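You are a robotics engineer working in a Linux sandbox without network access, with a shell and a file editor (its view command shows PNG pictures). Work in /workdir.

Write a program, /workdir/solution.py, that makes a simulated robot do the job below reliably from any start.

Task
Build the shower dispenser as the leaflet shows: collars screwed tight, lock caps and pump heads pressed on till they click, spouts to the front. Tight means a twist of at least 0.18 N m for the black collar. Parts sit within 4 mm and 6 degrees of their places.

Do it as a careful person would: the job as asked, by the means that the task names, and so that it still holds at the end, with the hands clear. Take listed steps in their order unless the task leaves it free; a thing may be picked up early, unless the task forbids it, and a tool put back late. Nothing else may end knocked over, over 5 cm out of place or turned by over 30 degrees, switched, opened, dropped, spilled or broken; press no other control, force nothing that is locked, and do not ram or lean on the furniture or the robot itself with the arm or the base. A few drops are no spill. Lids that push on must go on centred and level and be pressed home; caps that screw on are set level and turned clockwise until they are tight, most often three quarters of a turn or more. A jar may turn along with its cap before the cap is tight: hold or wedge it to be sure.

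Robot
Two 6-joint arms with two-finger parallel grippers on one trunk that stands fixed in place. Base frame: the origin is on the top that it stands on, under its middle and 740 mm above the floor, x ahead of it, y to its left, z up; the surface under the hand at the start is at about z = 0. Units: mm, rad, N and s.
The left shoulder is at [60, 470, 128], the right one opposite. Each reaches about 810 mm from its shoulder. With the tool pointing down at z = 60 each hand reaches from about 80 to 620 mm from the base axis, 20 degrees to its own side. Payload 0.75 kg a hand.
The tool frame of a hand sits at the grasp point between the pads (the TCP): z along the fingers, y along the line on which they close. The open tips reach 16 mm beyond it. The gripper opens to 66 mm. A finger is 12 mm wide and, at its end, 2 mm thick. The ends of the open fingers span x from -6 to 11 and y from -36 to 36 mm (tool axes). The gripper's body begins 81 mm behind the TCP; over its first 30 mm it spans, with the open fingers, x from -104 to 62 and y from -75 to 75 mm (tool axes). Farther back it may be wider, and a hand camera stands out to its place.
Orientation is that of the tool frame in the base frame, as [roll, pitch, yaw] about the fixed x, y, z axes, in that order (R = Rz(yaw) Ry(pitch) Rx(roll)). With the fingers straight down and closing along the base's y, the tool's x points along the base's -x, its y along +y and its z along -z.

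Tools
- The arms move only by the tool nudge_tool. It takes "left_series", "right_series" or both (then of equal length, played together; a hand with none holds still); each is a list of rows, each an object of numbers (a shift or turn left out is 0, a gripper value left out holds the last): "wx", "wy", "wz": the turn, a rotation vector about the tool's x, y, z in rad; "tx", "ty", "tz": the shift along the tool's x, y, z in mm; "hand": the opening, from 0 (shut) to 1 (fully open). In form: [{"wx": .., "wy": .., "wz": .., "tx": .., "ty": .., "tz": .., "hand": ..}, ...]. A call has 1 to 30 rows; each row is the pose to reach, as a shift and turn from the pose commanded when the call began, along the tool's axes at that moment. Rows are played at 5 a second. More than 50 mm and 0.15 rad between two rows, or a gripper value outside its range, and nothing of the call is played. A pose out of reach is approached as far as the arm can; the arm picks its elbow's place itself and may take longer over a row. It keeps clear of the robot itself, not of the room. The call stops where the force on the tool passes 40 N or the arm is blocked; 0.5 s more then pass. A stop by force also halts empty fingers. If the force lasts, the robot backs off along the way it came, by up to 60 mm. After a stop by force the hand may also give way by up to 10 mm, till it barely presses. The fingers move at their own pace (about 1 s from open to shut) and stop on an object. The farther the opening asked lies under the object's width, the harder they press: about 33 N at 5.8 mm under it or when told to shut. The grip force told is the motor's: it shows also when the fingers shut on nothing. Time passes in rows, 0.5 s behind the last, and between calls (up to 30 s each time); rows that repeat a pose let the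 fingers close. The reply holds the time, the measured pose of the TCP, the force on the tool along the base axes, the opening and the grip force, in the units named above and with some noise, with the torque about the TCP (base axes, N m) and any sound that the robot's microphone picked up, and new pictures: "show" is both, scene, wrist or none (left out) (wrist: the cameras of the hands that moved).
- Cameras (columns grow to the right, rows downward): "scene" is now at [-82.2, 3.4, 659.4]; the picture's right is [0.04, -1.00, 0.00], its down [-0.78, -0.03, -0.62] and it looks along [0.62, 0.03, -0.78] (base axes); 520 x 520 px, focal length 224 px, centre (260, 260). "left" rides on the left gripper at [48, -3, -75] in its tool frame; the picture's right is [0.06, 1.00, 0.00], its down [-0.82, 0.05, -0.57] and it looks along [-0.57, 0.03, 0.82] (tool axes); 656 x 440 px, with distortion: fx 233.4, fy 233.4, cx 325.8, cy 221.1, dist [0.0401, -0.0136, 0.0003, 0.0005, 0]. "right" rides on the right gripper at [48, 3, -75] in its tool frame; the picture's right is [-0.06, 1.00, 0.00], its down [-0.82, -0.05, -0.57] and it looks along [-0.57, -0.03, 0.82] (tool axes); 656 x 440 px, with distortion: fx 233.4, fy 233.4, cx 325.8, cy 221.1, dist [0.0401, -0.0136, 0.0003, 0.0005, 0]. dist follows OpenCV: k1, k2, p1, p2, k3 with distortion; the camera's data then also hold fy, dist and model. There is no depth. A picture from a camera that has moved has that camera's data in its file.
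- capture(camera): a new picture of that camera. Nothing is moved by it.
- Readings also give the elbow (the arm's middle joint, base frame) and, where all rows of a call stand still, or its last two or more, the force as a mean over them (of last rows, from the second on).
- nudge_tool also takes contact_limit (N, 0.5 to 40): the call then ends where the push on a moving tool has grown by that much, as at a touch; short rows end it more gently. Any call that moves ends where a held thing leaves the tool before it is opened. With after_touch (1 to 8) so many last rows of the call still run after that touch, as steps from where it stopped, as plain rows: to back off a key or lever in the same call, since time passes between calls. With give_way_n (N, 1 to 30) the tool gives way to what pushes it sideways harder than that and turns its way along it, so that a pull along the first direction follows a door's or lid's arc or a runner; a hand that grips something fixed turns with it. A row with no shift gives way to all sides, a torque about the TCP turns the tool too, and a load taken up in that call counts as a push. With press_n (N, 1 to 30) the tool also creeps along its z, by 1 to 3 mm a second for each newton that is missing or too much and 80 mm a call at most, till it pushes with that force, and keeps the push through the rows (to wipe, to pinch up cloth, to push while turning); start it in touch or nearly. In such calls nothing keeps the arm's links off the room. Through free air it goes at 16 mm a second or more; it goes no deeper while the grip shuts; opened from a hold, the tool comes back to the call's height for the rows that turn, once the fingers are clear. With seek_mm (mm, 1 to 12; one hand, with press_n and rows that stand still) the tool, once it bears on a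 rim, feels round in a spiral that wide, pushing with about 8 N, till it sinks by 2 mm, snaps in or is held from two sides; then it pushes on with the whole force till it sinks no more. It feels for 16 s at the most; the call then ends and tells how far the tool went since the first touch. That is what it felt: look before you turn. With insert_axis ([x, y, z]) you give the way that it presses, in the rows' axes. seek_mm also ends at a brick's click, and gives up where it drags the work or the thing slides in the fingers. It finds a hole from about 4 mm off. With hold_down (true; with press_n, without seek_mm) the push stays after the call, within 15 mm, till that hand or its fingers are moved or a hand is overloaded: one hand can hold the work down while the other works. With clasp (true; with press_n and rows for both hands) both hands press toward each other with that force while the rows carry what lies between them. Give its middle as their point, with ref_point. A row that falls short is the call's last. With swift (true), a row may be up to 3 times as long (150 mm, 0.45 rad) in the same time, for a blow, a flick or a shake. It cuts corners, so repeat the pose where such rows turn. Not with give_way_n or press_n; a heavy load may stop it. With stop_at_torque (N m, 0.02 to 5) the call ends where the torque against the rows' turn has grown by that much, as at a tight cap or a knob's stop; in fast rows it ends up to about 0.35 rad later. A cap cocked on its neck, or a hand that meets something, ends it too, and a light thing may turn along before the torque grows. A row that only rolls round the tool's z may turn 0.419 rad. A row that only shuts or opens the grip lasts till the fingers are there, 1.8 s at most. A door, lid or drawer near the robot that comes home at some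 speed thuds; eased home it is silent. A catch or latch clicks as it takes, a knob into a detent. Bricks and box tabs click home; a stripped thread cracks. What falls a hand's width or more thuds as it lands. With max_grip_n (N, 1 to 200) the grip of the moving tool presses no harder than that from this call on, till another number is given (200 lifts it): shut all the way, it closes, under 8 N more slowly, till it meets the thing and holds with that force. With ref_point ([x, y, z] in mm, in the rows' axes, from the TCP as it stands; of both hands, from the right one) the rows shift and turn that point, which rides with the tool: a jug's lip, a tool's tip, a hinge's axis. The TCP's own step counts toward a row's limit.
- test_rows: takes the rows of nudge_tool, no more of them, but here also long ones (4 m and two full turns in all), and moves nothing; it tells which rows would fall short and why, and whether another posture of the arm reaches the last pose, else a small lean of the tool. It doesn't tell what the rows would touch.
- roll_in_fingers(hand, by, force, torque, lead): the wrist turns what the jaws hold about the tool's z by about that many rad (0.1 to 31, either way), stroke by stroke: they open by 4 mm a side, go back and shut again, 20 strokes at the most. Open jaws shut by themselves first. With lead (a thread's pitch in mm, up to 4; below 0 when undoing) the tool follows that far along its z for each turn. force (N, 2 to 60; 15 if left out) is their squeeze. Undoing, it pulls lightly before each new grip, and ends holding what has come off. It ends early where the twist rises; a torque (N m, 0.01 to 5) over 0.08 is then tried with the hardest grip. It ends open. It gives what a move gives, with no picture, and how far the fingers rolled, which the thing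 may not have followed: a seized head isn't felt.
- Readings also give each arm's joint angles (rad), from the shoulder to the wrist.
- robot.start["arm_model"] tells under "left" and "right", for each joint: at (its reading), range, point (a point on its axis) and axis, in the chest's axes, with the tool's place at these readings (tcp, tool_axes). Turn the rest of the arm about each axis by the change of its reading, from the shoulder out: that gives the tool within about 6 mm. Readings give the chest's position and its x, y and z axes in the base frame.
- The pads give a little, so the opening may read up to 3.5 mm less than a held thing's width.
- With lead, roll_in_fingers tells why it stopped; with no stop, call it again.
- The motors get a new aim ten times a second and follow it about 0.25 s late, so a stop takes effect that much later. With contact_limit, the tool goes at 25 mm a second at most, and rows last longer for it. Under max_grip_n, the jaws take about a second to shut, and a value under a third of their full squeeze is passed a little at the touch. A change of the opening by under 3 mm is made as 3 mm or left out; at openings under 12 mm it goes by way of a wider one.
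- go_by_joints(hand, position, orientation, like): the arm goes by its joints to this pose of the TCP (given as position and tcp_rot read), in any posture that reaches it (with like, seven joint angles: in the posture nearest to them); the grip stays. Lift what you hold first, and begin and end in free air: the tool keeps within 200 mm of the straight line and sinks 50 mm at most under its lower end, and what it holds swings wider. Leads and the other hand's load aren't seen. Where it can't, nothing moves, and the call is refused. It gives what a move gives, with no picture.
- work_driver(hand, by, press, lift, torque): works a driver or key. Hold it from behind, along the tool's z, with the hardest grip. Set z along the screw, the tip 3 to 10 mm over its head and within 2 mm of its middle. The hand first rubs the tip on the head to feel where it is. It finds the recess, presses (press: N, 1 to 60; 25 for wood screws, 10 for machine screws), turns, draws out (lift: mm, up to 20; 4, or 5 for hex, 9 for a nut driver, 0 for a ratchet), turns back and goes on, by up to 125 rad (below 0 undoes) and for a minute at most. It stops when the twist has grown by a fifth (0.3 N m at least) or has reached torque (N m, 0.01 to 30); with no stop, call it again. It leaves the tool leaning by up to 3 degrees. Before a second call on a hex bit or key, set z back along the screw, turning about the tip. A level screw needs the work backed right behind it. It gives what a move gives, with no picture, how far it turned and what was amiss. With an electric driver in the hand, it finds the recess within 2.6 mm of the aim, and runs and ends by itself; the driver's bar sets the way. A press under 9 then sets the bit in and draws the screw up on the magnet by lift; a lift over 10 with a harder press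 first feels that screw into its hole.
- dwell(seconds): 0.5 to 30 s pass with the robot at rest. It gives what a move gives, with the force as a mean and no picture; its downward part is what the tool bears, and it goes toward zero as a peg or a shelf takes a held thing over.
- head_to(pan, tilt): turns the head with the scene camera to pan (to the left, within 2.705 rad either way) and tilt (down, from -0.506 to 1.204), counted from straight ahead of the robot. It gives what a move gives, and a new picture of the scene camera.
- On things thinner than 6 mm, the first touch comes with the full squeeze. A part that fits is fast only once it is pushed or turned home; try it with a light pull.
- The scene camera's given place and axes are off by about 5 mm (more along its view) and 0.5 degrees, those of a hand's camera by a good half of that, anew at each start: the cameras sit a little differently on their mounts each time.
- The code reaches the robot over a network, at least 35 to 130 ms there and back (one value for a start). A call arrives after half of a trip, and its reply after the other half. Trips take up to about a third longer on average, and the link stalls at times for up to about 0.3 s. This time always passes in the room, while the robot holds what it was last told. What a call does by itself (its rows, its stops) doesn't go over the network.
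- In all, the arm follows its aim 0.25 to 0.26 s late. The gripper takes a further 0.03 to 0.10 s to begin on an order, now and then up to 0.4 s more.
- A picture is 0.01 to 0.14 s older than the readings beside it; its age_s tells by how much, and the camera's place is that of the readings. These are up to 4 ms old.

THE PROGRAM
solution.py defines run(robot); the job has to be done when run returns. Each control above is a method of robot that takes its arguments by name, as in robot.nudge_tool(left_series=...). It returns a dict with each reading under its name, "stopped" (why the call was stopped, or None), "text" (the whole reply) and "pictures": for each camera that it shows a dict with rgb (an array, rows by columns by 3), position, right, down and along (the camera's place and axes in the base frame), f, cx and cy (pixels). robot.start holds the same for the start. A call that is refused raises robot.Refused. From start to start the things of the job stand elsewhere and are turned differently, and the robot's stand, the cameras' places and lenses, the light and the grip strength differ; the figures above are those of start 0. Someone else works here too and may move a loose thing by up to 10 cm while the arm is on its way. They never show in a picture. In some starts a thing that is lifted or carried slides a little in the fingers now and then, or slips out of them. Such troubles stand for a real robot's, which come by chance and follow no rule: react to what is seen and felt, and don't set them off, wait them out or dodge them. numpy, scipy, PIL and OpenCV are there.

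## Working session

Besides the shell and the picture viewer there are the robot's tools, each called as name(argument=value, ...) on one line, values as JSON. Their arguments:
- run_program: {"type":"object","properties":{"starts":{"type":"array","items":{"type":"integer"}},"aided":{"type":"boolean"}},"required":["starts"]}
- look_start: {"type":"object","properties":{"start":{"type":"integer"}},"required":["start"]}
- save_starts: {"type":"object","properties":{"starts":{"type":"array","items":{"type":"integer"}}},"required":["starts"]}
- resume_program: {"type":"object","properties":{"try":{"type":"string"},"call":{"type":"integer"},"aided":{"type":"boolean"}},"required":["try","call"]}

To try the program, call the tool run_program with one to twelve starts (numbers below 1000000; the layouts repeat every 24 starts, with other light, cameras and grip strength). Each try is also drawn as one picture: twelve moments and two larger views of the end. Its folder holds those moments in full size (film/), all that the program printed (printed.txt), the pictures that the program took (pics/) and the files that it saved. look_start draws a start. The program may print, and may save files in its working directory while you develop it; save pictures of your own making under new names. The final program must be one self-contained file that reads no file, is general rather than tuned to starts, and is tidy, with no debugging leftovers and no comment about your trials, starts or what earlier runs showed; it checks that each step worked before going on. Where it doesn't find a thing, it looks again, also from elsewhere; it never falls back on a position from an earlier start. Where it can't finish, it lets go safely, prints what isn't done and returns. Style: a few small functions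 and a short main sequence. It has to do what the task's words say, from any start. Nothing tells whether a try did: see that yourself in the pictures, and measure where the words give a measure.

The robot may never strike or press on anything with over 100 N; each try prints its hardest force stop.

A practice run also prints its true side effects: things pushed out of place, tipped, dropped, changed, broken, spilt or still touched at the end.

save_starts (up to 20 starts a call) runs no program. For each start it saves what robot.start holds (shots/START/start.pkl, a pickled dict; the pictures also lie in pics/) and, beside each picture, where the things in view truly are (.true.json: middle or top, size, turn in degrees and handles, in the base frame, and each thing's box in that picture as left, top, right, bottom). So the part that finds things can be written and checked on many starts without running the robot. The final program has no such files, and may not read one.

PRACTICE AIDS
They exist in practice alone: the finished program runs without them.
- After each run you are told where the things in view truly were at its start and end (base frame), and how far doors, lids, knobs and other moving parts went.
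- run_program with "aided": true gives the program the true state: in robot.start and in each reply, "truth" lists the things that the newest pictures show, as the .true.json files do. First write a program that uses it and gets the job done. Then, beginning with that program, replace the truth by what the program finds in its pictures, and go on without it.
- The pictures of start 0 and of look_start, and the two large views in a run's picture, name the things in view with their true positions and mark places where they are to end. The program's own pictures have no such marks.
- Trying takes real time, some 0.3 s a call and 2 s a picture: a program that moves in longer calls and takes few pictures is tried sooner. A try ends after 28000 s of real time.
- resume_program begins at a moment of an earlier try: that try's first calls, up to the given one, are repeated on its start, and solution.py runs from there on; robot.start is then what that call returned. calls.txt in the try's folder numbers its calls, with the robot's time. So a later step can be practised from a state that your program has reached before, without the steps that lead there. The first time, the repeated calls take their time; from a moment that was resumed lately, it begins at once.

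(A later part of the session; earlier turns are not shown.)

```bash
cd /workdir && cat src/h_job.py
```

```text
# ---------------------------------------------------------------- handling parts

ATTEMPTS = 10
GAP = 4.5           # over a rim, at which a part is lined up
PAST = 1.8          # under a rim, at which a part has surely passed it
ASKEW = 0.075       # the most that a spout may be turned from the front
SCREWED = 6.0       # how far a collar sinks as it is screwed on
TIGHT = 300.0       # N mm at the roll joint, whose friction takes up to 80 of them


def ways_to(goal, part, spots):
    """How to hold a part and where to take it, the best first. A toppled bottle is stood up, or else laid closer."""
    if lean_of(part.pose) > 1:
        places = [upright(x, y) for x, y in spots[:4]] + [upright(x, y, 0, yaw) @ ON_ITS_SIDE for x, y in spots[:2] for yaw in (-1.6, 1.6)]
        return [(TOPPLED[part.kind], place) for place in places]
    grips = [part.kind] + HEAD_FETCHES * (part.kind is HEAD)
    return [(part.kind, goal), *((kind, upright(x, y)) for kind in grips for x, y in spots)]


def choose(bench, part, goal, tried):
    """A plan that takes a part to the goal, or else to a spot on the table from which the next grip can.

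    Where there is none, the part may have been seen wrongly, and gets a closer look for the next attempt.
    """
    for (kind, place), sure in itertools.product(ways_to(goal, part, bench.free_spots()), (False, True)):
        plan = best_plan(bench.arms, kind, part, place, bench.solids(part, sure), tried)
        if plan:
            return plan
    part.snags += 1
    bench.look_over(part)
    raise Trouble(f"no hand can get at the {part.kind.name}")


def take(bench, part, goal):
    """Looks at a part till its pose is sure, grips it in a way that suits the goal, and lifts it; gives the plan."""
    tried = part.tried
    for _ in range(6):
        plan, before = choose(bench, part, goal, tried), part.pose
        arm, kind = plan.arm, plan.kind
        part.tried = *tried, (arm, before @ plan.grip)
        bench.park(but=arm)
        bench.travel(arm, bench.hover(arm, before @ plan.grip))
        bench.watch(arm, lambda view: bench.locate(view, part))
        change, tool = gap(before, part.pose), part.pose @ plan.grip
        if (norm(change[:3]) < 8 and norm(change[3:]) < 0.15
                and crowding(arm, tool, kind.opening, bench.solids(part, sure=True)) < np.inf and arm.permits(tool)):
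            break
    else:
        raise Trouble(f"the {kind.name} does not keep still")
    reach_for(arm, kind, tool)
    arm.grip(0)
    if not kind.width - 4.5 < arm.width < kind.width + 2:
        raise Trouble(f"the fingers did not close on the {kind.name}")
    if kind.stand and part.pose[2, 3] > kind.rest / 2:
        bench.stands[kind] = placed(kind.stand, part.pose)
    part.source = part.pose
    arm.load, arm.held = part, inv(arm.pose) @ part.pose
    arm.held[1, 3] -= apply(arm.held, kind.tips)[1]
    arm.go(arm.plumb(arm.pose, kind.lift))
    if not in_hand(arm, arm.look(), bench.solids(part)):
        arm.follow(arm.plumb(arm.pose, -kind.lift), free=False)
        let_go(bench, arm, part)
        raise Trouble(f"the {kind.name} does not lie in the fingers as it should")
    return plan


def reach_for(arm, kind, tool):
    """From above a part, lowers the opened fingers around it."""
    above = raised(tool, kind.top - kind.tips[2] + 3)
    arm.grip(kind.opening)
    arm.go(arm.path(arm.pose, above, 10))
    arm.settle(above, (0, 0, 10), within=0.7, turn=0.02)
    arm.go(arm.plumb(above, tool[2, 3] - above[2, 3], 5))
    arm.settle(tool, (0, 0, 10), within=0.5, turn=0.02, tries=2)


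def let_go(bench, arm, part):
    """Eases off, opens the fingers and rises clear of a part."""
    arm.load, kind = None, part.kind
    arm.follow([arm.joints] * 2, free=False)
    arm.grip(max(kind.width, arm.width + 1) + 2 * kind.room)
    arm.go(arm.plumb(arm.pose, -arm.over(bench.hover(arm, arm.pose))))
    arm.regain()
    arm.grip(OPEN)


def in_hand(arm, view, hiders):
    """Updates the pose of the held part, which may have slid between the pads; tells whether the view shows it.

    A pump head's outline is too faint to tell its height and lean by, so these are left as the grip gave them.
    """
    part, across, axis = arm.load, arm.pose[:3, 1], arm.load.pose[:3, 2]
    pivot = frame(apply(arm.pose, (2, 0, 9)), Rotation.from_matrix(np.c_[np.cross(across, axis), across, axis]).as_rotvec())
    spin = 0.04 if part.kind.period and len(part.kind.headings) > 2 else 0.003
    spreads = np.array([(1.2, 0.25, 1.2, 0.003, 0.01, spin), (3, 0.25, 3, 0.003, 0.05, 2 * spin)])
    if part.kind is HEAD:
        spreads[:, 2:5] = 0.1, 0.001, 0.001
    near, far = (Fit(view, part.solids, pivot, spread, hiders, view.paint(part.kind)) for spread in spreads)
    fit = far if far.match > near.match + 0.08 else near
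    if fit.match < min(0.35, part.kind.match - 0.08):
        return False
    part.pose = fit.move @ part.pose
    arm.held = inv(arm.pose) @ part.pose
    return True


def line_up(bench, arm, host, offset, height, bias):
    """Brings the held part to a height over its place, going by the hand's view; gives the tool's pose at that place."""
    part = arm.load

    def place(view):
        in_hand(arm, view, [solid for thing in bench.built for solid in thing.solids])
        return bench.seat(view, part, host, offset) if host else offset

    for _ in range(4):
        goal = upright(*bias) @ bench.watch(arm, place)
        above = upright(*(-GAP * arm.arc(arm.held[:3, 3])[:2]), height) @ goal
        miss = gap(part.pose, above)
        arm.settle(above @ inv(arm.held), arm.held[:3, 3], within=0.4, turn=0.008)
        if norm(miss[:2]) < 1.2 and abs(miss[2]) < 3 and norm(miss[3:]) < 0.03:
            break
    return goal @ inv(arm.held)


def lower(arm, tool, rim, floor, radius):
    """Feels past a rim and sinks on toward a floor, both being heights over the tool pose; gives the height reached."""
    arm.sounds = ""
    free = arm.swirl(arm.over(tool) - rim + 5, radius) and arm.over(tool) < rim - PAST
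    while free and arm.over(tool) > floor + 1.5 and "snap" not in arm.sounds:
        heights = np.linspace(arm.over(tool), max(arm.over(tool) - 6, floor), 5)
        free = arm.follow([arm.joints_for(raised(tool, h)) for h in heights[1:]], 2 * (heights[-1] < 3), free=False)
        free = free and arm.over(tool) < heights[0] - 1
    return arm.over(tool)


def press(arm, tool):
    """Bears down harder and harder till the part clicks, or else slides up between the fingers."""
    start = arm.over(tool)
    for push in (6, 10, 13, 16, 19, 23):
        if "snap" not in arm.sounds and arm.over(tool) > -2.5 and push <= arm.load.kind.push:
            arm.follow([arm.joints_for(raised(tool, arm.over(tool) - 1))] * 3, push, free=False)
    if "snap" not in arm.sounds:
        arm.held = inv(arm.pose) @ raised(arm.load.pose, max(start - arm.over(tool) - 2, 0))


def aim_at_rim(bench, arm, host, offset, rim, error, nudge):
    """Lines the held part up over a rim, shifted by the nudge and by an error in height along the line of sight."""
    sight = (arm.pose @ arm.mount)[:3, 3] - arm.load.pose[:3, 3]
    bias = sight * error / sight[2] + apply(upright(0, 0, 0, np.arctan2(sight[1], sight[0])), (*nudge[:2], 0))
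    return line_up(bench, arm, host, offset, rim + GAP, bias)


def back_off(arm, tool, rim):
    arm.follow(arm.plumb(arm.pose, rim + GAP + 3 - arm.over(tool)), free=False)
    arm.regain()


def pass_rim(bench, arm, host, offset, rim, floor):
    """Lowers the held part past a rim; tells whether it got down to the floor, both being heights over its place.

    Where it catches, it is lifted and tried again in another way. The camera judges distance worst, so a touch
    that comes too early or too late shifts the next try along the line of sight.
    """
    kind, error = arm.load.kind, 0.0
    for nudge in NUDGES:
        tool = aim_at_rim(bench, arm, host, offset, rim, error, nudge)
        left = lower(arm, tool, rim, floor, nudge[2])
        if kind.push and left < rim - PAST:
            press(arm, tool)
        if "snap" in arm.sounds if kind.push else left < max(floor, 0) + kind.slack:
            return True
        if 1.5 < abs(left - rim) < 6:
            error += left - rim
        back_off(arm, tool, rim)
    return False


def pass_stem(bench, arm, host, offset, rim, floor):
    """Like pass_rim, for a pump head, which is first set down beside the stem's middle to feel how high that is.

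    As a vain push may tilt the head in the fingers unseen, it gets no try after one.
    """
    tool = aim_at_rim(bench, arm, host, offset, rim, 0, (0, 4))
    error = lower(arm, tool, rim, floor, 0) - rim
    level = tool[2, 3] + error
    for nudge in STEM_NUDGES:
        back_off(arm, tool, rim)
        tool = aim_at_rim(bench, arm, host, offset, rim, np.clip(error, -6, 6), nudge)
        tool[2, 3] = level
        left = lower(arm, tool, rim, floor, nudge[2])
        if left < rim - PAST:
            press(arm, tool)
            break
        level += max(left - rim, 0)
    if "snap" not in arm.sounds:
        back_off(arm, tool, rim)
    return "snap" in arm.sounds


def keep_straight(bench, arm, goal):
    """Pulls the pump head in the fingers off again if it has clicked on with its spout askew."""
    arm.follow([arm.joints] * 2, free=False)
    view, head = arm.look(), arm.load
    with suppress(Trouble):
        goal = bench.register(view) @ goal
    if in_hand(arm, view, bench.solids(head)) and abs(yaw_of(inv(goal) @ head.pose)) > ASKEW:
        arm.follow(arm.plumb(arm.pose, head.kind.lift), -8, free=False)
        arm.regain()
        raise Trouble("a spout does not point to the front")


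def put(bench, arm, host, offset):
    """Sets the held part into its place at an offset from the host, or with no host back into its stand, and lets go."""
    part, kind = arm.load, arm.load.kind
    stages = kind.stages if host else ((0, kind.stages[0][1]),)
    bench.travel(arm, raised(host.pose @ offset if host else offset, kind.lift) @ inv(arm.held))
    for (x, rim), floor in zip(stages, [*(rim + GAP for _, rim in stages[1:]), kind.floor]):
        if not (pass_stem if kind is HEAD else pass_rim)(bench, arm, host, offset @ upright(x, 0), rim, floor):
            arm.go(arm.plumb(arm.pose, stages[0][1] - rim + 5))
            raise Trouble(f"the {kind.name} does not go into its place")
    if kind is HEAD:
        keep_straight(bench, arm, host.pose @ offset)
    part.pose = host.pose @ offset if host else offset
    let_go(bench, arm, part)


def set_down(bench, arm, pose):
    """Stands the held part on the table and lets go."""
    part = arm.load
    bench.travel(arm, raised(pose, 14) @ inv(arm.held))
    lower(arm, line_up(bench, arm, None, pose, 4 + GAP, np.zeros(3)), 4, -2, 0)
    part.pose = pose
    let_go(bench, arm, part)


def inspect(bench, arm, part, seated=True):
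    """Checks and updates the pose of a part on the dispenser by the hand's view; gives the move to where it shows.

    A seated part has to show upright and at its proper height.
    """
    kind = part.kind
    spread = 1, 1, *((0.05, 1e-4, 1e-4) if seated else (3.2, 0.01, 0.01)), 0.04 if kind.period else 1e-4

    def check(view):
        move = bench.register(view)
        view.pose, view.hiders = inv(move) @ view.pose, placed(view.hiders, inv(move))
        fit = Fit(view, part.solids, part.pose, spread, bench.solids(part), view.paint(kind))
        if fit.match < 0.33 or fit.fill < 0.3:
            raise Trouble(f"the {kind.name} is not seen in its place")
        part.pose = fit.move @ part.pose
        return move

    return bench.watch(arm, check)


def turn_down(arm, tool):
    """Turns the collar between the fingers clockwise, stroke by stroke, till it resists; gives the angle that it took.

    The hand bears on it lightly and sinks with it, but no lower than the tool pose.
    """
    turned = 0.0

    def roll_to(angle, bearing):
        joints = arm.joints_for(raised(tool, max(arm.over(tool), 0) - bearing))
        rolls = np.linspace(arm.joints[5], angle, 2 + int(abs(angle - arm.joints[5]) / 0.11))[1:]
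        if not arm.follow([np.r_[joints[:5], roll] for roll in rolls], 3 * bearing, free=False):
            raise Trouble(f"the {arm.side} hand was stopped while turning a collar")
        return STIFFNESS[5] * (arm.aim[5] - arm.joints[5])

    for _ in range(6):
        arm.grip(COLLAR.opening)
        roll_to(-2.3, False)
        arm.grip(0)
        torque = 0.0
        while arm.joints[5] < 2.3 and arm.width > COLLAR.width - 2.5:
            before = arm.joints[5]
            torque = roll_to(before + (0.22 if torque < 0.6 * TIGHT else 0.1), True)
            turned += arm.joints[5] - before
            if torque > TIGHT:
                return turned
    raise Trouble("a collar does not get tight")


def screw(bench, collar, level):
    """Screws a collar that sits on its neck tight, which brings it down to the level."""
    plan = best_plan(bench.arms, replace(COLLAR, tilts=(0,), stages=((0, 8),)), collar, collar.pose, bench.solids(collar))
    if plan is None:
        raise Trouble("no hand can turn a collar")
    arm = plan.arm
    bench.park(but=arm)
    bench.travel(arm, bench.hover(arm, raised(collar.pose @ plan.grip, 15)))
    tool = inspect(bench, arm, collar, seated=False) @ upright(*collar.pose[:3, 3], yaw_of(collar.pose)) @ plan.grip
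    reach_for(arm, COLLAR, tool)
    turn_down(arm, raised(tool, level - collar.pose[2, 3]))
    let_go(bench, arm, collar)
    collar.pose = upright(*collar.pose[:2, 3], level)
    inspect(bench, arm, collar, seated=False)
    if collar.pose[2, 3] > level + 3:
        raise Trouble("a collar sticks before it is down")
    collar.pose = upright(*collar.pose[:2, 3], level)
    inspect(bench, arm, collar)
    bottle, pump, _ = collar.stack
    bottle.pose[:2, 3] = pump.pose[:2, 3] = collar.pose[:2, 3]
    inspect(bench, arm, pump)


def recover(bench, part):
    """After a mishap, puts back what a hand still holds, and brings the hands clear."""
    for arm in bench.arms:
        if arm.load and arm.width < part.kind.width - 6:
            arm.load = None
            bench.dropped.add(part.kind)
            fell_back = norm(gap(part.source, part.pose)[:2]) < 10
            part.pose = part.source if fell_back else upright(*part.pose[:2, 3], 0, yaw_of(part.pose))
        if arm.load and part.kind.rest and part.source[2, 3] > part.kind.rest / 2:
            with suppress(Trouble):
                put(bench, arm, None, part.source)
        if arm.load:
            set_down(bench, arm, upright(*(bench.free_spots()[0] if part.kind.rest else part.source[:2, 3]), 0, yaw_of(part.source)))
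        if arm.width < OPEN - 3:
            let_go(bench, arm, part)
        arm.regain()


def move_part(bench, part, host, offset):
    """Takes a part to its place, or else to a spot on the way there; tells which it was."""
    goal = host.pose @ offset
    plan = take(bench, part, goal)
    if plan.goal is not goal:
        set_down(bench, plan.arm, plan.goal @ plan.spin)
        return False
    put(bench, plan.arm, host, offset @ plan.spin)
    inspect(bench, plan.arm, part, seated=part.kind is not COLLAR)
    return True


def install(bench, kind, host, offset):
    """Puts a part of the kind in its place at an offset from the host, trying anew after a mishap."""
    goal, trouble, bench.mistaken = host.pose @ offset, f"the {kind.name} is not found", []
    for _ in range(ATTEMPTS):
        parts = [thing for thing in bench.loose if thing.kind is kind]
        if not parts:
            bench.survey()
            continue
        part = min(parts, key=lambda thing: (thing.snags, norm(gap(thing.pose, goal)[:2])))
        try:
            if move_part(bench, part, host, offset):
                bench.fasten(part, host)
                return part
        except Missing as mishap:
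            trouble = mishap
            bench.forget(part)
            bench.survey()
        except Trouble as mishap:
            trouble = mishap
            recover(bench, part)
    raise Trouble(trouble)


def tighten(bench, collar, level):
    """Screws a collar tight, trying anew after a mishap."""
    for _ in range(3):
        try:
            return screw(bench, collar, level)
        except Trouble as mishap:
            trouble = mishap
            recover(bench, collar)
    raise Trouble(f"a collar is not tight: {trouble}")


def build(bench):
    base = bench.find_base()
    bench.survey()
    for arm in reversed(bench.arms):
        bench.calibrate(arm)
    bottles = [install(bench, BOTTLES[colour], base, upright(0, y, 6)) for colour, y in reversed(POCKETS.items())]
    for colour, y in POCKETS.items():
        install(bench, PLATES[colour], base, upright(-34.4, y, 6))
    install(bench, BAR, base, upright(0, 0, 87.7))
    for y in POSTS:
        install(bench, CAP, base, upright(0, y, 95.7))
    pumps = [install(bench, PUMP, bottle, upright(0, 0, 106)) for bottle in reversed(bottles)]
    for pump in pumps:
        tighten(bench, install(bench, COLLAR, pump, upright(0, 0, -6)), pump.pose[2, 3] - 6 - SCREWED)
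    for pump in pumps:
        install(bench, HEAD, pump, upright(0, 0, 24, yaw_of(base.pose) - yaw_of(pump.pose)))


def run(robot):
    bench = Bench(robot)
    try:
        build(bench)
    except (Trouble, robot.Refused) as mishap:
        left = Counter(LAID_OUT) - Counter([RACK, LEAFLET, *(thing.kind for thing in bench.built)])
        print(f"Not done: {mishap}. Still to be fitted:", ", ".join(f"{count} x {kind.name}" for kind, count in left.items()) or "nothing")
    try:
        for part in [arm.load for arm in bench.arms if arm.load]:
            recover(bench, part)
        bench.park()
    except (Trouble, robot.Refused) as mishap:
        print(f"The hands are not parked: {mishap}.")
```

```bash
cd /workdir && cat src/d_parts.py src/e_find.py src/f_plan.py
```

```text
# ---------------------------------------------------------------- the things and their shapes

# Ways to try a part on a rim: a shift along and across the line of sight, and the radius of a swirl.
NUDGES = ((0, 0, 0), (0, 0, 2.5), (0, 0, 4), (1, 0, 0), (-1, 0, 2.5), (0, 1, 2.5), (0, -1, 0), (2, 0, 3), (-2, 0, 3))
STEM_NUDGES = (*NUDGES[:2], (1.5, 0, 2.5), (-1.5, 0, 2.5), (0, 1.5, 2.5), (0, -1.5, 2.5))


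@dataclass(eq=False)
class Kind:
    """A shape, with its origin in the middle of the face that it stands on, and how it is found and handled."""
    name: str
    solids: list                    # the first is its main body
    tone: tuple                     # against the table, as logarithms: brightness, red over green, blue over green
    period: float = 0.0             # the least turn after which it looks the same; 0 if it is round
    shade: float = 0.35             # how much its brightness counts
    bare: float = 1.0               # how much of the table around it is bare
    match: float = 0.5              # the least share of its outline that shows from close by
    rest: float = 0.0               # how high its origin lies where it is laid out
    stand: tuple = ()               # the solids that it lies on there
    tries: tuple = ((0, 0, 0),)     # x, y and yaw, from a rough pose, at which its outline is tried
    tips: tuple = (0, 0, 4)         # where the fingers take it: between them, and at the height of their tips
    width: float = 0.0              # across the grip
    room: float = 6.0               # between it and each open finger
    headings: tuple = tuple(range(0, 360, 15))      # of its grips, in degrees
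    tilts: tuple = (-12, 0, 12, 24, 35)
    rises: tuple = (0,)             # of the fingertips over their usual height
    stages: tuple = ()              # x and z, from its place, at which it passes a rim on the way in
    floor: float = -2.0             # the height over its place that it is lowered to
    slack: float = 3.5              # how far short of that it may be let go
    push: float = 0.0               # the most that it is pressed home with, if it has to click

    @property
    def opening(self):
        return self.width + 2 * self.room

    @property
    def lift(self):
        return self.stages[0][1] + 10

    @property
    def top(self):
        return max(solid.points[:, 2].max() for solid in self.solids)


@dataclass(eq=False)
class Thing:
    kind: Kind
    pose: np.ndarray
    source: np.ndarray = None       # where it was last picked up
    tried: tuple = ()               # the arms and tool poses with which it has been gone for
    snags: int = 0                  # how often no grip was found for it
    sure: bool = False              # whether a hand's camera has seen it there
    stack: list = None              # once built in: itself and the things that shift with it

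    @property
    def solids(self):
        return placed(self.kind.solids, self.pose)


POCKETS = {"green": 80.0, "orange": 0.0, "purple": -80.0}
TONES = {"green": (-0.42, -0.58, -0.34), "orange": (-0.55, 0.52, -0.86), "purple": (-0.92, 0.3, 0.63)}
POSTS = (128.0, -128.0)
HANGERS = (56.0, 0.0, -56.0)
TURNS = [(0, 0, k * np.pi / 8) for k in range(16)]

POCKET = [block((-30.1, 30.1), (-30.1, 30.1), (5.5, 33.3)), block((-41.6, -38.6), (-29.8, 29.8), (5.5, 14.7)),
          *(block((-41.6, -30), (side * 26.8, side * 29.8), (5.5, 23.1)) for side in (1, -1)),
          *(block((-41.6, -38.8), (side * 22.7, side * 27.3), (14.2, 23.1)) for side in (1, -1))]
POST = [lathe((7.9, 5.5), (7.9, 87.7)), lathe((4, 87), (4, 104), (2, 106))]

BASE = Kind("base", [Solid([(x, side * y, z) for side in (1, -1) for xs, y, z in
                            (((-53.7, 45), 150, -2.4), ((-53.7, 45), 150, 5.6), ((-53, 44.3), 149.3, 6.8)) for x in xs]),
                     *(solid for y in POCKETS.values() for solid in placed(POCKET, upright(0, y))),
                     *(solid for y in POSTS for solid in placed(POST, upright(0, y)))], (-1.5, -0.08, 0.15), 2 * np.pi)
LEAFLET = Kind("leaflet", [block((0, 1), (-215, 215), (0, 305)).moved(frame(turn=(0, 0.53, 0)))], (0.05, -0.03, 0.13), 2 * np.pi,
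               shade=0.15, bare=0.3, tries=[(x, y, 0) for x in (-40, 0, 40) for y in (-50, 0, 50)])
RACK = Kind("pump rack", [block((-21.7, 21.7), (-84.5, 84.5), (0, 100.5))], (-0.36, 0.19, -0.35), np.pi)
BOTTLES = {colour: Kind(colour + " bottle",
                        [Solid(rounded_square(25.1, 5.6, 0) + rounded_square(25.1, 5.6, 77.7) + rounded_square(21.4, 3.6, 81.4)),
                         lathe((12, 81), (12, 105), (11, 106), bore=8.4)],
                        tone, np.pi / 2, bare=0.3, tries=TURNS[:4], tips=(0, 0, 86), width=24, room=8, stages=((0, 27.3),))
           for colour, tone in TONES.items()}
# A bottle that has fallen over: its pose from the middle of the face that it lies on, and its looks and grips from there.
ON_ITS_SIDE = frame((-41, 0, 25.1), (0, np.pi / 2, 0))
TOPPLED = {kind: replace(kind, solids=placed(kind.solids, ON_ITS_SIDE), period=2 * np.pi, tries=TURNS, tips=(0, 0, 16), width=50.2,
                         room=7.5, headings=(0, 180), tilts=range(-55, 56, 10)) for kind in BOTTLES.values()}
PLATES = {colour: Kind(colour + " name plate", [block((-3.5, 3.5), (-26, 26), (0, 36))], tone, 2 * np.pi, bare=0.1, rest=4,
                       stand=[block((-14, 14), (-34, 34), (-4, 10))], tips=(-2.5, 0, 26), width=52, room=2.2, headings=(0,),
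                       tilts=(26, 33), stages=((-1.5, 27.3), (0.2, 17.1)), match=0.44) for colour, tone in TONES.items()}
BAR = Kind("lock bar", [block((-21, 21), (-142.3, 142.3), (0, 8), [*((y, 13.5) for y in POCKETS.values()), *((y, 4.4) for y in POSTS)])],
           (-0.27, -0.01, 0.06), np.pi, shade=0.2, rest=12, stand=[block((-30, 30), (y - 7, y + 7), (-12, 0)) for y in (35, -35)],
           tries=[(0, y, 0) for y in (-70, -35, 0, 35, 70)], tips=(0, 0, -3), width=42, room=5, headings=(90, 270),
           stages=((0, 24.3),), slack=8, match=0.72)
CAP = Kind("lock cap", [lathe((8.9, 0), (8.9, 16.1), (6, 18))], (-1.0, 0.8, -0.16), tips=(0, 0, 4), width=18, rises=(0, 5),
           stages=((0, 10),), push=23)
PUMP = Kind("pump", [lathe((6.8, 1), (6.8, 23.6)), lathe((12, 0), (12, 1.3)), lathe((3.6, 23), (3.6, 31.8), (2.6, 32.8)),
                     lathe((3, -35.5), (7.4, -28.7), (7.4, 0.5)), lathe((3, -92), (3, -35))], (0.0, -0.03, 0.13), rest=100.2,
            tips=(0, 0, 7), width=13.6, tilts=(0, 12, 24, 35, 43, 50), stages=((0, 92), (0, 33)), match=0.4)
COLLAR = Kind("collar", [lathe((16.2, 0), (16.8, 15.8), (16.1, 18), bore=8)], (-1.35, 0, 0.07), tips=(0, 0, 3), width=32, room=5,
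              rises=(0, 6), stages=((0, 38.8), (0, 15)), floor=8.0)
HEAD = Kind("pump head", [lathe((10.4, 0), (10.4, 19)), lathe((10.35, 9), (10.35, 20.3), (9, 21)),
                          lathe((3.7, 10), (3.7, 32.5)).moved(frame((0, 0, 14.5), (0, -np.pi / 2, 0)))], (-0.45, 0.02, 0), 2 * np.pi,
            match=0.36, tries=TURNS, tips=(0, 0, 5), width=20.6, headings=(0, 18, -18, 180, 162, -162), tilts=(-12, 0, 12), rises=(0, 4),
            stages=((0, 8.8),), push=16)
# Grips that only serve to fetch a pump head from a cramped spot: along its spout, or at a slant that swings the spout aside.
HEAD_FETCHES = [replace(HEAD, tips=(-11.1, 0, 5), width=42.8, headings=(75, 90, 105, 255, 270, 285), tilts=(-24, -12, 0)),
                replace(HEAD, tips=(-3, 0, 5), room=22, tilts=(-24, -12, 0), headings=[h for h in range(0, 360, 15) if abs(h % 180 - 90) > 20])]


# ---------------------------------------------------------------- finding things in a view

TABLE = ((0, 620), (-640, 640))
ROBOT = [lathe((50, 0), (50, 12)), lathe((40, 0), (40, 500)).moved(frame(turn=(0, -0.25, 0))),
         *(lathe(*profile, y=y).moved(frame((60, 0, 0))) for y in (470, -470)
           for profile in (((100, 0), (100, 20)), ((55, 0), (55, 150))))]


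def colour_scores(view, kind, pose, shifts):
    """How clearly a patch of the kind's colour and size shows on the table at the pose, for each of the shifts."""
    low, high = kind.solids[0].points.min(0), kind.solids[0].points.max(0)
    spokes = np.vstack([np.diag(high - low) * side for side in (0.46, -0.46)])
    ends = view.project(shifts[:, None] + apply(pose, (low + high) / 2 + spokes))
    middle = ends.mean(1, keepdims=True)
    ellipse = np.linalg.cholesky((ends - middle).transpose(0, 2, 1) @ (ends - middle) / 2 + 0.5 * np.eye(2))
    pattern = np.array(circle(0.45, 0)[:-1:4] + circle(0.85, 0)[:-1:2] + circle(1.8, 0)[:-1])[:, :2]
    tones = view.pick(view.tones, middle + pattern @ ellipse.transpose(0, 2, 1)) - view.table
    bare = (norm(tones[:, 21:, 1:], axis=2) < 0.075) & (tones[:, 21:, 0] > -0.6)
    tones[..., 0] -= (tones[:, 21:, 0] * bare).sum(1, keepdims=True) / (bare.sum(1, keepdims=True) + 1e-3)
    like = likeness(tones, kind)
    return (like[:, :21].mean(1) - like[:, 21:].mean(1)) * np.minimum(1, bare.mean(1) / kind.bare) * view.inside(middle[:, 0])


def proposals(view, kind, area, known, count):
    """The poses within the area that look most like the kind by colour, and are neither behind nor in known solids."""
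    body = kind.solids[0].points
    short, long = np.sort(np.ptp(body, axis=0)[:2])
    shifts = grid(area, np.clip(short / 5, 3.5, 15))
    yaws = np.radians(range(-30, 31, 10)) if long > 1.5 * short else [0.0]
    scores = np.array([colour_scores(view, kind, upright(0, 0, kind.rest, yaw), shifts) for yaw in yaws])
    best, found = scores.max(0), []
    while len(found) < count and best.max() > 0.04:
        i = best.argmax()
        pose = upright(*shifts[i, :2], kind.rest, yaws[scores[:, i].argmax()])
        hidden = any(solid.hides(view.pose[:3, 3], apply(pose, [body.mean(0)]))[0] for solid in [*known, *view.hiders])
        if not hidden and all(solid.distance(pose[:3, 3]) > 3 for solid in known):
            found.append(pose)
        best[norm(shifts - shifts[i], axis=1) < np.clip(short, 20, 50)] = 0
    return found


def fit_standing(view, kind, pose, known, close):
    """The best fit of a thing that stands about at the pose, however it is turned, and its pose then."""
    slack = np.clip(np.ptp(kind.solids[0].points, axis=0).max() / 12, 5 if close else 3, 20)
    paint, stand = (view.paint(kind), kind.stand) if close else (None, ())

    def fitted(start, share):
        spread = (slack * share, slack * share, 0.2 if close and kind is HEAD else 1.2 if close else 0.7, 0.003, 0.003, 0.11 * share * bool(kind.period) + 1e-4)
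        fit = Fit(view, placed(kind.solids, start), start, spread, known + placed(stand, start), paint)
        return fit, fit.move @ start

    _, pose = max((fitted(pose @ upright(x, y, 0, yaw), 1) for x, y, yaw in kind.tries), key=lambda pair: pair[0].match)
    return fitted(pose, 0.4)


def shine(view, head):
    """How strongly light and dark mix on the crown of a pump head, which mirrors the room."""
    crown = apply(head, [point for radius in (2, 5, 8) for point in circle(radius, 20)])
    return np.ptp(np.percentile(view.pick(view.tones, view.project(crown))[:, 0], (10, 90)))


def along_spout(view, head):
    """A pump head's pose, turned to where its spout shows: that has the table's colour, but is streaked lengthwise."""
    across = np.arange(-7, 7.1, 0.5)
    strip = [[(x, y, 15.5) for y in across] for x in np.arange(-31, -13, 1.5)]
    poses = [upright(*head[:3, 3], yaw) for yaw in np.radians(np.arange(0, 360, 1.5))]
    pixels = np.vstack([view.project(apply(pose, strip)) for pose in poses]).astype(np.float32)
    profiles = cv2.remap(view.rgb, pixels, None, cv2.INTER_LINEAR).reshape(len(poses), 3, 4, len(across), 3).mean(2)
    slopes = norm(profiles[:, :, 2:] - profiles[:, :, :-2], axis=3)
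    streaks = slopes / (slopes + 25 * view.grain)
    left, right, beside = (streaks[..., columns].mean(2) for columns in (slice(7, 13), slice(14, 20), np.abs(across[1:-1]) > 4))
    return poses[(np.minimum(left, right) - beside).mean(1).argmax()]


def on_table(point):
    return all(low < at < high for (low, high), at in zip(TABLE, point)) and all(solid.distance(point) > 12 for solid in ROBOT)


def candidates(view, kind, known, guess):
    """For each thing that might be of the kind, near the guess if there is one: its score, how well it matches, and its pose."""
    close, found = guess is not None, []
    area = guess[:2, 3:] + (-125, 125) if close else TABLE
    for pose in proposals(view, kind, area, known, 3 if close else 6) + [guess] * close:
        fit, pose = fit_standing(view, kind, pose, known, close)
        match, colour = fit.match * fit.count / (fit.count + 12), colour_scores(view, kind, pose, np.zeros((1, 3)))[0]
        if close and kind is HEAD:
            pose, fit.fill = along_spout(view, pose), min(shine(view, pose), 1) ** 2.5
        if on_table(pose[:3, 3]) and fit.fill > 0.33 and (colour > 0.05 or norm(kind.tone[1:]) < 0.3):
            far = norm(gap(guess, pose)[:2]) / 120 if close else 0
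            score = np.sqrt(max(colour, 0) + 0.1) * (0.15 + match ** 2) * (0.2 + max(fit.fill - fit.spill, 0))
            found.append((score / (1 + far ** 2), match, pose))
    return found


def spot(view, kind, known, guess=None, dropped=False):
    """How well the likeliest such thing matches, and its pose. A bottle that has been dropped may stand or lie."""
    found = []
    if dropped and kind in TOPPLED:
        guess = guess if guess is None else upright(*apply(guess, inv(ON_ITS_SIDE)[:3, 3] * (0, 0, 1))[:2])
        found = [(score, match, pose @ ON_ITS_SIDE) for score, match, pose in candidates(view, TOPPLED[kind], known, guess)]
    return max(found + candidates(view, kind, known, guess), key=lambda entry: entry[0], default=(0, 0, None))[1:]


# ---------------------------------------------------------------- choosing grips

HOVER = 45.0
HAND_BOXES = [((-33, 33), (-75, 75), (-81,)), ((-33, 33), (-75, 75), (-120,)), ((44, 68), (-22, 22), (-74, -100)),
              ((-115, -40), (-30, 30), (-95, -147))]
HAND = np.array([(x, y, z) for xs, ys, zs in HAND_BOXES for z in zs
                 for x in np.linspace(*xs, 1 + int(np.ptp(xs) / 10)) for y in np.linspace(*ys, 1 + int(np.ptp(ys) / 10))])


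def dots(solids):
    """Points along the edges of solids, a few mm apart."""
    ends = [solid.points[edge] for solid in solids for edge in solid.edges]
    return np.unique(np.vstack([np.linspace(a, b, 2 + int(norm(b - a) / 6)) for a, b in ends]).round(), axis=0)


FINGER_DOTS = dots([Solid(FINGER), Solid(KNUCKLE)])


def clearances(arm, tool, opening, obstacles, load=np.zeros((0, 3))):
    """How far the hand, the forearm and the points of a load stay from the table and from each obstacle."""
    swing, shoulder = arm.joints_for(tool)[:2]
    elbow = apply(arm.root @ frame(turn=(0, 0, swing)) @ frame(turn=(0, shoulder, 0)), (0, 0, arm.links[0]))
    limb = np.linspace(apply(tool, (0, 0, -arm.links[2])), elbow, 10)
    fine = apply(tool, np.vstack([*both_fingers(FINGER_DOTS, opening), load]))
    points = np.vstack([fine, apply(tool, HAND), limb])
    padding = np.repeat([0, 4, 45], [len(fine), len(HAND), len(limb)])
    return np.array([(points[:, 2] - padding).min(), *((solid.distance(points) - padding).min() for solid in obstacles)])


def strain(arm, tool):
    """How awkward the arm's posture is at a tool pose; infinite where it cannot be taken."""
    _, _, elbow, forearm, bend, roll = arm.joints_for(tool)
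    if arm.span(tool) > REACH or elbow > 2.8 or not 0.2 < bend < 2.05 or abs(forearm) > 1.3 or abs(roll) > 2.3:
        return np.inf
    return 0.3 * roll ** 2 + 0.5 * forearm ** 2 + (max(arm.span(tool) - 565, 0) / 25) ** 2 + (max(0.45 - bend, 0) / 0.2) ** 2


def crowding(arm, tool, opening, obstacles):
    """How cramped the hand is on its way down to a tool pose; infinite where it would touch something."""
    gaps = np.min([clearances(arm, raised(tool, rise), opening, obstacles) for rise in (0, 13, 26, 39)], axis=0)
    return np.inf if gaps.min() < 0.3 else np.sum((np.maximum(12 - gaps[1:], 0) / 6) ** 2)


def grip_on(kind, heading, tilt):
    """The tool's pose in a part's own frame, for a heading and a tilt in degrees."""
    tool = pointing(kind.tips, np.radians(heading), np.radians(tilt)) @ frame((-2.5 if tilt else 0, 0, -9))
    tool = raised(tool, kind.tips[2] - apply(tool, FINGER)[:, 2].min())
    return inv(ON_ITS_SIDE) @ tool if kind in TOPPLED.values() else tool


@dataclass
class Plan:
    cost: float
    arm: Arm
    kind: Kind              # how the part is held
    grip: np.ndarray        # the tool in the part's frame
    goal: np.ndarray
    spin: np.ndarray        # the turn of the part at its goal that leaves it looking the same


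def best_plan(arms, kind, part, goal, obstacles, tried=()):
    """The easiest way for one arm to take a part to the goal, or None; grips like those already tried count as harder."""
    known = {}

    def cached(rate, arm, tool, *more):
        key = rate, arm.side, (tool.round(2) + 0).tobytes()
        if key not in known:
            known[key] = rate(arm, tool, *more)
        return known[key]

    def posture(arm, tool):
        return strain(arm, tool) + strain(arm, raised(tool, kind.lift))

    period = 0 if kind in TOPPLED.values() and lean_of(goal) < 1 else kind.period
    spins = [upright(0, 0, 0, yaw) for yaw in np.arange(0, 6.28, period or np.pi / 12)]
    plans = []
    for arm, tilt, heading, rise in itertools.product(arms, kind.tilts, kind.headings, kind.rises):
        grip = raised(grip_on(kind, heading, tilt), rise)
        cost = cached(posture, arm, part.pose @ grip) + (tilt / 20) ** 2 + rise / 2
        cost += sum(3 * np.exp(-norm(gap(tool, part.pose @ grip) / np.repeat((30, 0.35), 3)) ** 2) for other, tool in tried if other is arm)
        plans += [Plan(cost + cached(posture, arm, goal @ spin @ grip), arm, kind, grip, goal, spin) for spin in spins if cost < np.inf]
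    best, least = None, np.inf
    for plan in sorted(plans, key=lambda plan: plan.cost):
        if plan.cost >= least:
            break
        plan.cost += sum(cached(crowding, plan.arm, pose @ plan.grip, kind.opening, obstacles) for pose in (part.pose, goal @ plan.spin))
        if plan.cost < least and plan.arm.permits(part.pose @ plan.grip):
            best, least = plan, plan.cost
    return best
```

```bash
cd /workdir && cat src/g_bench.py; cat x4.py; cat lg
```

```text
# ---------------------------------------------------------------- the bench: what is where, and getting about

LAID_OUT = [*BOTTLES.values(), RACK, *[PUMP] * 3, LEAFLET, BAR, *PLATES.values(), *[CAP] * 2, *[COLLAR] * 3, *[HEAD] * 3]
PANS = (0.0, 0.4, -0.4)
BASE_VIEWS = ((0, 25, 150, 200), (40, 15, 110, 190), (-35, 40, 200, 190), (0, 5, 60, 185), (70, 20, 120, 185), (0, 45, 260, 230),
              (20, 35, 170, 210), (-20, 20, 110, 200))


class Bench:
    """The robot's two arms and all that it knows of the things before it."""

    def __init__(self, robot):
        self.robot, self.arms = robot, [Arm(robot, side) for side in ("left", "right")]
        self.built, self.fixed, self.loose = [], [], []
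        self.stands, self.mistaken, self.dropped, self.surveys = {}, [], set(), 0

    def solids(self, without=None, sure=False):
        things = [thing for thing in self.built + self.fixed + [thing for thing in self.loose if thing.sure or not sure] if thing is not without]
        return ROBOT + [solid for thing in things for solid in thing.solids] + sum(self.stands.values(), [])

    def clear(self, arm, path):
        """Whether the hand and its load keep well away from everything along these joint angles."""
        obstacles = self.solids(arm.load)
        points = dots(placed(arm.load.kind.solids, arm.held)) if arm.load else np.zeros((0, 3))
        return all(clearances(arm, arm.pose_at(joints, arm.errors), arm.width, obstacles, points).min() > 14 for joints in path)

    def hover(self, arm, tool):
        """The pose above a tool pose at which the hand has room to open fully."""
        poses = [arm.within_reach(raised(tool, rise)) for rise in HOVER + np.arange(0, 100, 15)]
        return next((pose for pose in poses if clearances(arm, pose, OPEN, self.solids()).min() > 6), poses[-1])

    def travel(self, arm, goal):
        """Goes up, across and down to the goal, no higher than it takes for the hand and its load to clear everything."""
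        goal = arm.within_reach(goal)
        for height in max(arm.pose[2, 3], goal[2, 3]) + np.arange(0, 220, 15):
            start, end = (arm.within_reach(raised(pose, height - pose[2, 3])) for pose in (arm.pose, goal))
            across = arm.path(start, end)
            if self.clear(arm, across):
                up = arm.path(arm.pose, start, 20) if height > arm.pose[2, 3] + 1 else []
                down = arm.path(end, goal, 15) if height > goal[2, 3] + 1 else []
                return arm.go(up + across + down)
        raise Trouble(f"no clear way for the {arm.side} arm")

    def watch(self, arm, judge):
        """Gives what the judge makes of the hand's view. Where that fails, the hand looks from either side and comes back."""
        here = arm.pose
        with suppress(Trouble):
            return judge(arm.look())
        for aside in (45, -45):
            ways = (arm.path(raised(here, rise), raised(here, rise) @ frame((0, aside, 0))) for rise in (15, 45, 75, 105))
            for way in itertools.islice((way for way in ways if self.clear(arm, way)), 1):
                way = arm.path(here, arm.pose_at(way[0], arm.errors), 15) + way
                arm.go(way)
                try:
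                    with suppress(Trouble):
                        return judge(arm.look())
                finally:
                    arm.go(way[::-1] + [arm.joints_for(here)])
        return judge(arm.look())

    def park(self, but=None):
        """Takes the arms to the sides of the table, out of each other's way and out of the head's view."""
        for arm in self.arms:
            side = np.sign(arm.shoulder[1])
            rest = pointing(arm.shoulder + (260, 40 * side, 130), 0.15 * side)
            if arm is not but and norm(gap(arm.pose, rest)[:3]) > 40:
                arm.regain()
                self.travel(arm, rest)

    def register(self, view):
        """The move that carries the built-up dispenser to where a hand's view shows it."""
        solids = [solid for thing in self.built for solid in thing.solids]
        hiders = [solid for thing in self.loose for solid in thing.solids]
        for scale in (1, 3):
            fit = Fit(view, solids, view.pose, scale * np.array([2, 2, 2, 0.008, 0.008, 0.008]), hiders)
            if fit.match > 0.58 - 0.06 * scale:
                return fit.move
        raise Trouble("the dispenser is not seen where it should be")

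    def seat(self, view, part, host, offset):
        """Where a hand's view shows the held part's place, going by the host's outline close to it."""
        move = self.register(view)
        goal = move @ host.pose @ offset
        guides = [solid for thing in host.stack for solid in placed(thing.solids, move)]
        hiders = [solid for thing in self.built if thing not in host.stack for solid in placed(thing.solids, move)]
        fit = Fit(view, guides, goal, (1.5, 1.5, 0.2, 1e-4, 1e-4, 1e-4), part.solids + hiders, near=part.kind.solids[0].moved(goal))
        if fit.match < 0.55 or fit.count < 25:
            return goal
        for thing in host.stack if host.kind is not BASE else ():
            thing.pose = inv(move) @ fit.move @ move @ thing.pose
        return fit.move @ goal

    def head_view(self):
        """The head's view of the table, each time from another side."""
        self.park()
        self.surveys += 1
        return View(self.robot.head_to(pan=PANS[self.surveys % len(PANS) - 1], tilt=1.0)["pictures"]["scene"])

    def find_base(self):
        for _ in PANS:
            match, pose = spot(self.head_view(), BASE, ROBOT)
            if match > 0.4:
                self.surveys -= 1
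                self.fasten(Thing(BASE, upright(*pose[:2, 3], 0, yaw_of(pose))))
                return self.built[0]
        raise Trouble("the dispenser's base is not found")

    def survey(self):
        """Looks with the head for all things that no hand's camera has made sure of."""
        view, base = self.head_view(), self.built[0]
        fit = Fit(view, base.solids, base.pose, (5, 5, 8, 0.003, 0.003, 0.015), [s for t in self.built[1:] for s in t.solids])
        view.pose = inv(fit.move) @ view.pose
        self.loose = [thing for thing in self.loose if thing.sure]
        self.fixed = [thing for thing in self.fixed if thing.sure or len(self.built) > 1]
        for kind in LAID_OUT:
            if sum(thing.kind is kind for thing in self.built + self.fixed + self.loose) < LAID_OUT.count(kind):
                pose = self.hanger() if kind is PUMP else spot(view, kind, self.solids() + self.mistaken, None, kind in self.dropped)[1]
                if pose is not None:
                    (self.fixed if kind in (RACK, LEAFLET) else self.loose).append(Thing(kind, pose))

    def hanger(self):
        """The place on the rack that no known pump accounts for."""
        known = [thing.pose for thing in self.loose + self.fixed] + [thing.source for thing in self.built[1:]]
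        places = [rack.pose @ upright(0, y, PUMP.rest) for rack in self.fixed if rack.kind is RACK for y in HANGERS]
        return max(places, key=lambda place: min(norm(gap(place, pose)[:3]) for pose in known), default=None)

    def forget(self, part):
        """Drops a part that is not to be had where it was seen; if it was never held, the next few surveys pass that spot over."""
        if part.source is None:
            self.mistaken = [*self.mistaken[-2:], lathe((20, 0), (20, 20)).moved(part.pose)]
        self.loose.remove(part)

    def fasten(self, part, host=None):
        """Counts a part as built in. All that is on one bottle shifts together."""
        part.stack = host.stack if host and host.kind is not BASE else []
        part.stack.append(part)
        self.built.append(part)
        self.loose = [thing for thing in self.loose if thing is not part]

    def calibrate(self, arm):
        """Learns the camera's place on the hand and the arm's offsets, from views of the base."""
        base, seen = self.built[0], []
        bearing = np.arctan2(*(base.pose[:3, 3] - arm.shoulder)[1::-1])
        self.park(but=arm)
        for swing, tilt, back, height in BASE_VIEWS:
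            heading = bearing - np.sign(bearing) * np.radians(swing)
            point = apply(upright(*base.pose[:2, 3], 0, heading), (-back, 0, height))
            tool = arm.within_reach(pointing(point, heading, np.radians(tilt)))
            if len(seen) < 6 and strain(arm, tool) < np.inf and clearances(arm, tool, OPEN, self.solids()).min() > 25:
                self.travel(arm, tool)
                seen.append((arm.look().picture, arm.joints))
        arm.find_mount([picture for picture, _ in seen])
        hiders = [solid for thing in self.loose for solid in thing.solids]
        for picture, joints in seen + seen:
            if not any(joints is sighting[0] for sighting in arm.sightings):
                view = arm.view(picture, joints)
                pivot = frame(arm.pose_at(joints, arm.errors)[:3, 3])
                fit = Fit(view, base.solids, pivot, np.repeat((5, 0.02) if arm.sightings else (8, 0.05), 3), hiders)
                if fit.match > 0.6:
                    arm.learn(joints, view, fit, pivot)
        if len(arm.sightings) < 3:
            raise Trouble(f"the {arm.side} hand's camera does not find the base")

    def locate(self, view, part):
        """Updates a loose part and its neighbours from a hand's view."""
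        match, pose = spot(view, part.kind, self.solids(part), part.pose, part.kind in self.dropped)
        if match < part.kind.match:
            raise Missing(f"the {part.kind.name} is not where it was seen")
        part.pose, part.sure = pose, True
        for other in self.loose + self.fixed:
            if other is not part and norm(gap(other.pose, pose)[:2]) < 130:
                match, better = spot(view, other.kind, self.solids(other), other.pose)
                if match > max(0.55, other.kind.match + 0.1):
                    other.pose, other.sure = better, True

    def look_over(self, part):
        """Takes a closer look at a loose part with the nearer hand."""
        arm = min(self.arms, key=lambda arm: norm(part.pose[:3, 3] - arm.shoulder))
        x, y, _ = part.pose[:3, 3] - arm.shoulder
        bearing = np.arctan2(y, x)
        point = apply(upright(*arm.shoulder[:2], 0, bearing), (max(np.hypot(x, y) - 25, 165), 0, dots(part.solids)[:, 2].max()))
        self.park(but=arm)
        self.travel(arm, self.hover(arm, pointing(point, bearing)))
        self.watch(arm, lambda view: self.locate(view, part))

    def free_spots(self):
        """Bare places on the table that both arms reach, the roomiest first."""
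        spots = grid(((120, 300), (-140, 141)), 20) + (0, 0, 5)
        room = np.min([solid.distance(spots) for solid in self.solids()], axis=0)
        ranks = np.argsort(norm(spots - (180, 0, 0), axis=1) / 10 - np.minimum(room, 70))
        return [spots[i, :2] for i in ranks[:20] if room[i] > 38]
_put, _DONE = put, set()
def put(bench, arm, host, offset):
    part = arm.load
    if part.kind in _DONE or len(_DONE) >= 3:
        return _put(bench, arm, host, offset)
    _DONE.add(part.kind)
    src = part.pose.copy()
    for rise in (45, 70):
        far = np.array(bench.free_spots()[0]) if src[0, 3] < 300 else src[:2, 3] + (25, -110)
        path = arm.path(arm.pose, arm.within_reach(upright(*(far - src[:2, 3]), rise) @ arm.pose))
        if bench.clear(arm, path[2:]): break
    else:
        return _put(bench, arm, host, offset)
    k = int(len(path) * 0.45)
    aims = [j + arm.lag(j, np.zeros(6)) for j in path]
    series = arm.series(arm.rows(aims))
    for row in series[max(len(series) // 2 - 1, 1):]: row["hand"] = 0.6
    arm.read(arm.robot.nudge_tool(**{arm.side + "_series": series[:30]})); arm.aim = aims[-1]
    arm.grip(0)
    dlog("DROPPED", [(t["centre"], t["yaw"], t["tilt"]) for t in arm.reply.get("truth", []) if part.kind.name.split()[0] in t["name"] and "bottle" in t["name"]])
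    raise Trouble("slipped")
def build(bench):
    base = bench.find_base()
    bench.survey()
    for arm in reversed(bench.arms):
        bench.calibrate(arm)
    for colour, y in reversed(POCKETS.items()):
        install(bench, BOTTLES[colour], base, upright(0, y, 6))
#!/bin/bash
# lg RUN PATTERN [from] [to] [maxlines] [width]
grep -v -E "KEY|TEXT \['stops" runs/$1/dev.txt | grep -E "$2" | sed -e 's/np.float64//g' -e "s/, 'stops so far.*//" | awk -v a=${3:-0} -v b=${4:-99999} '{n=substr($1,2)+0; if(n>=a&&n<=b)print}' | cut -c1-${6:-170} | head -${5:-40}
```

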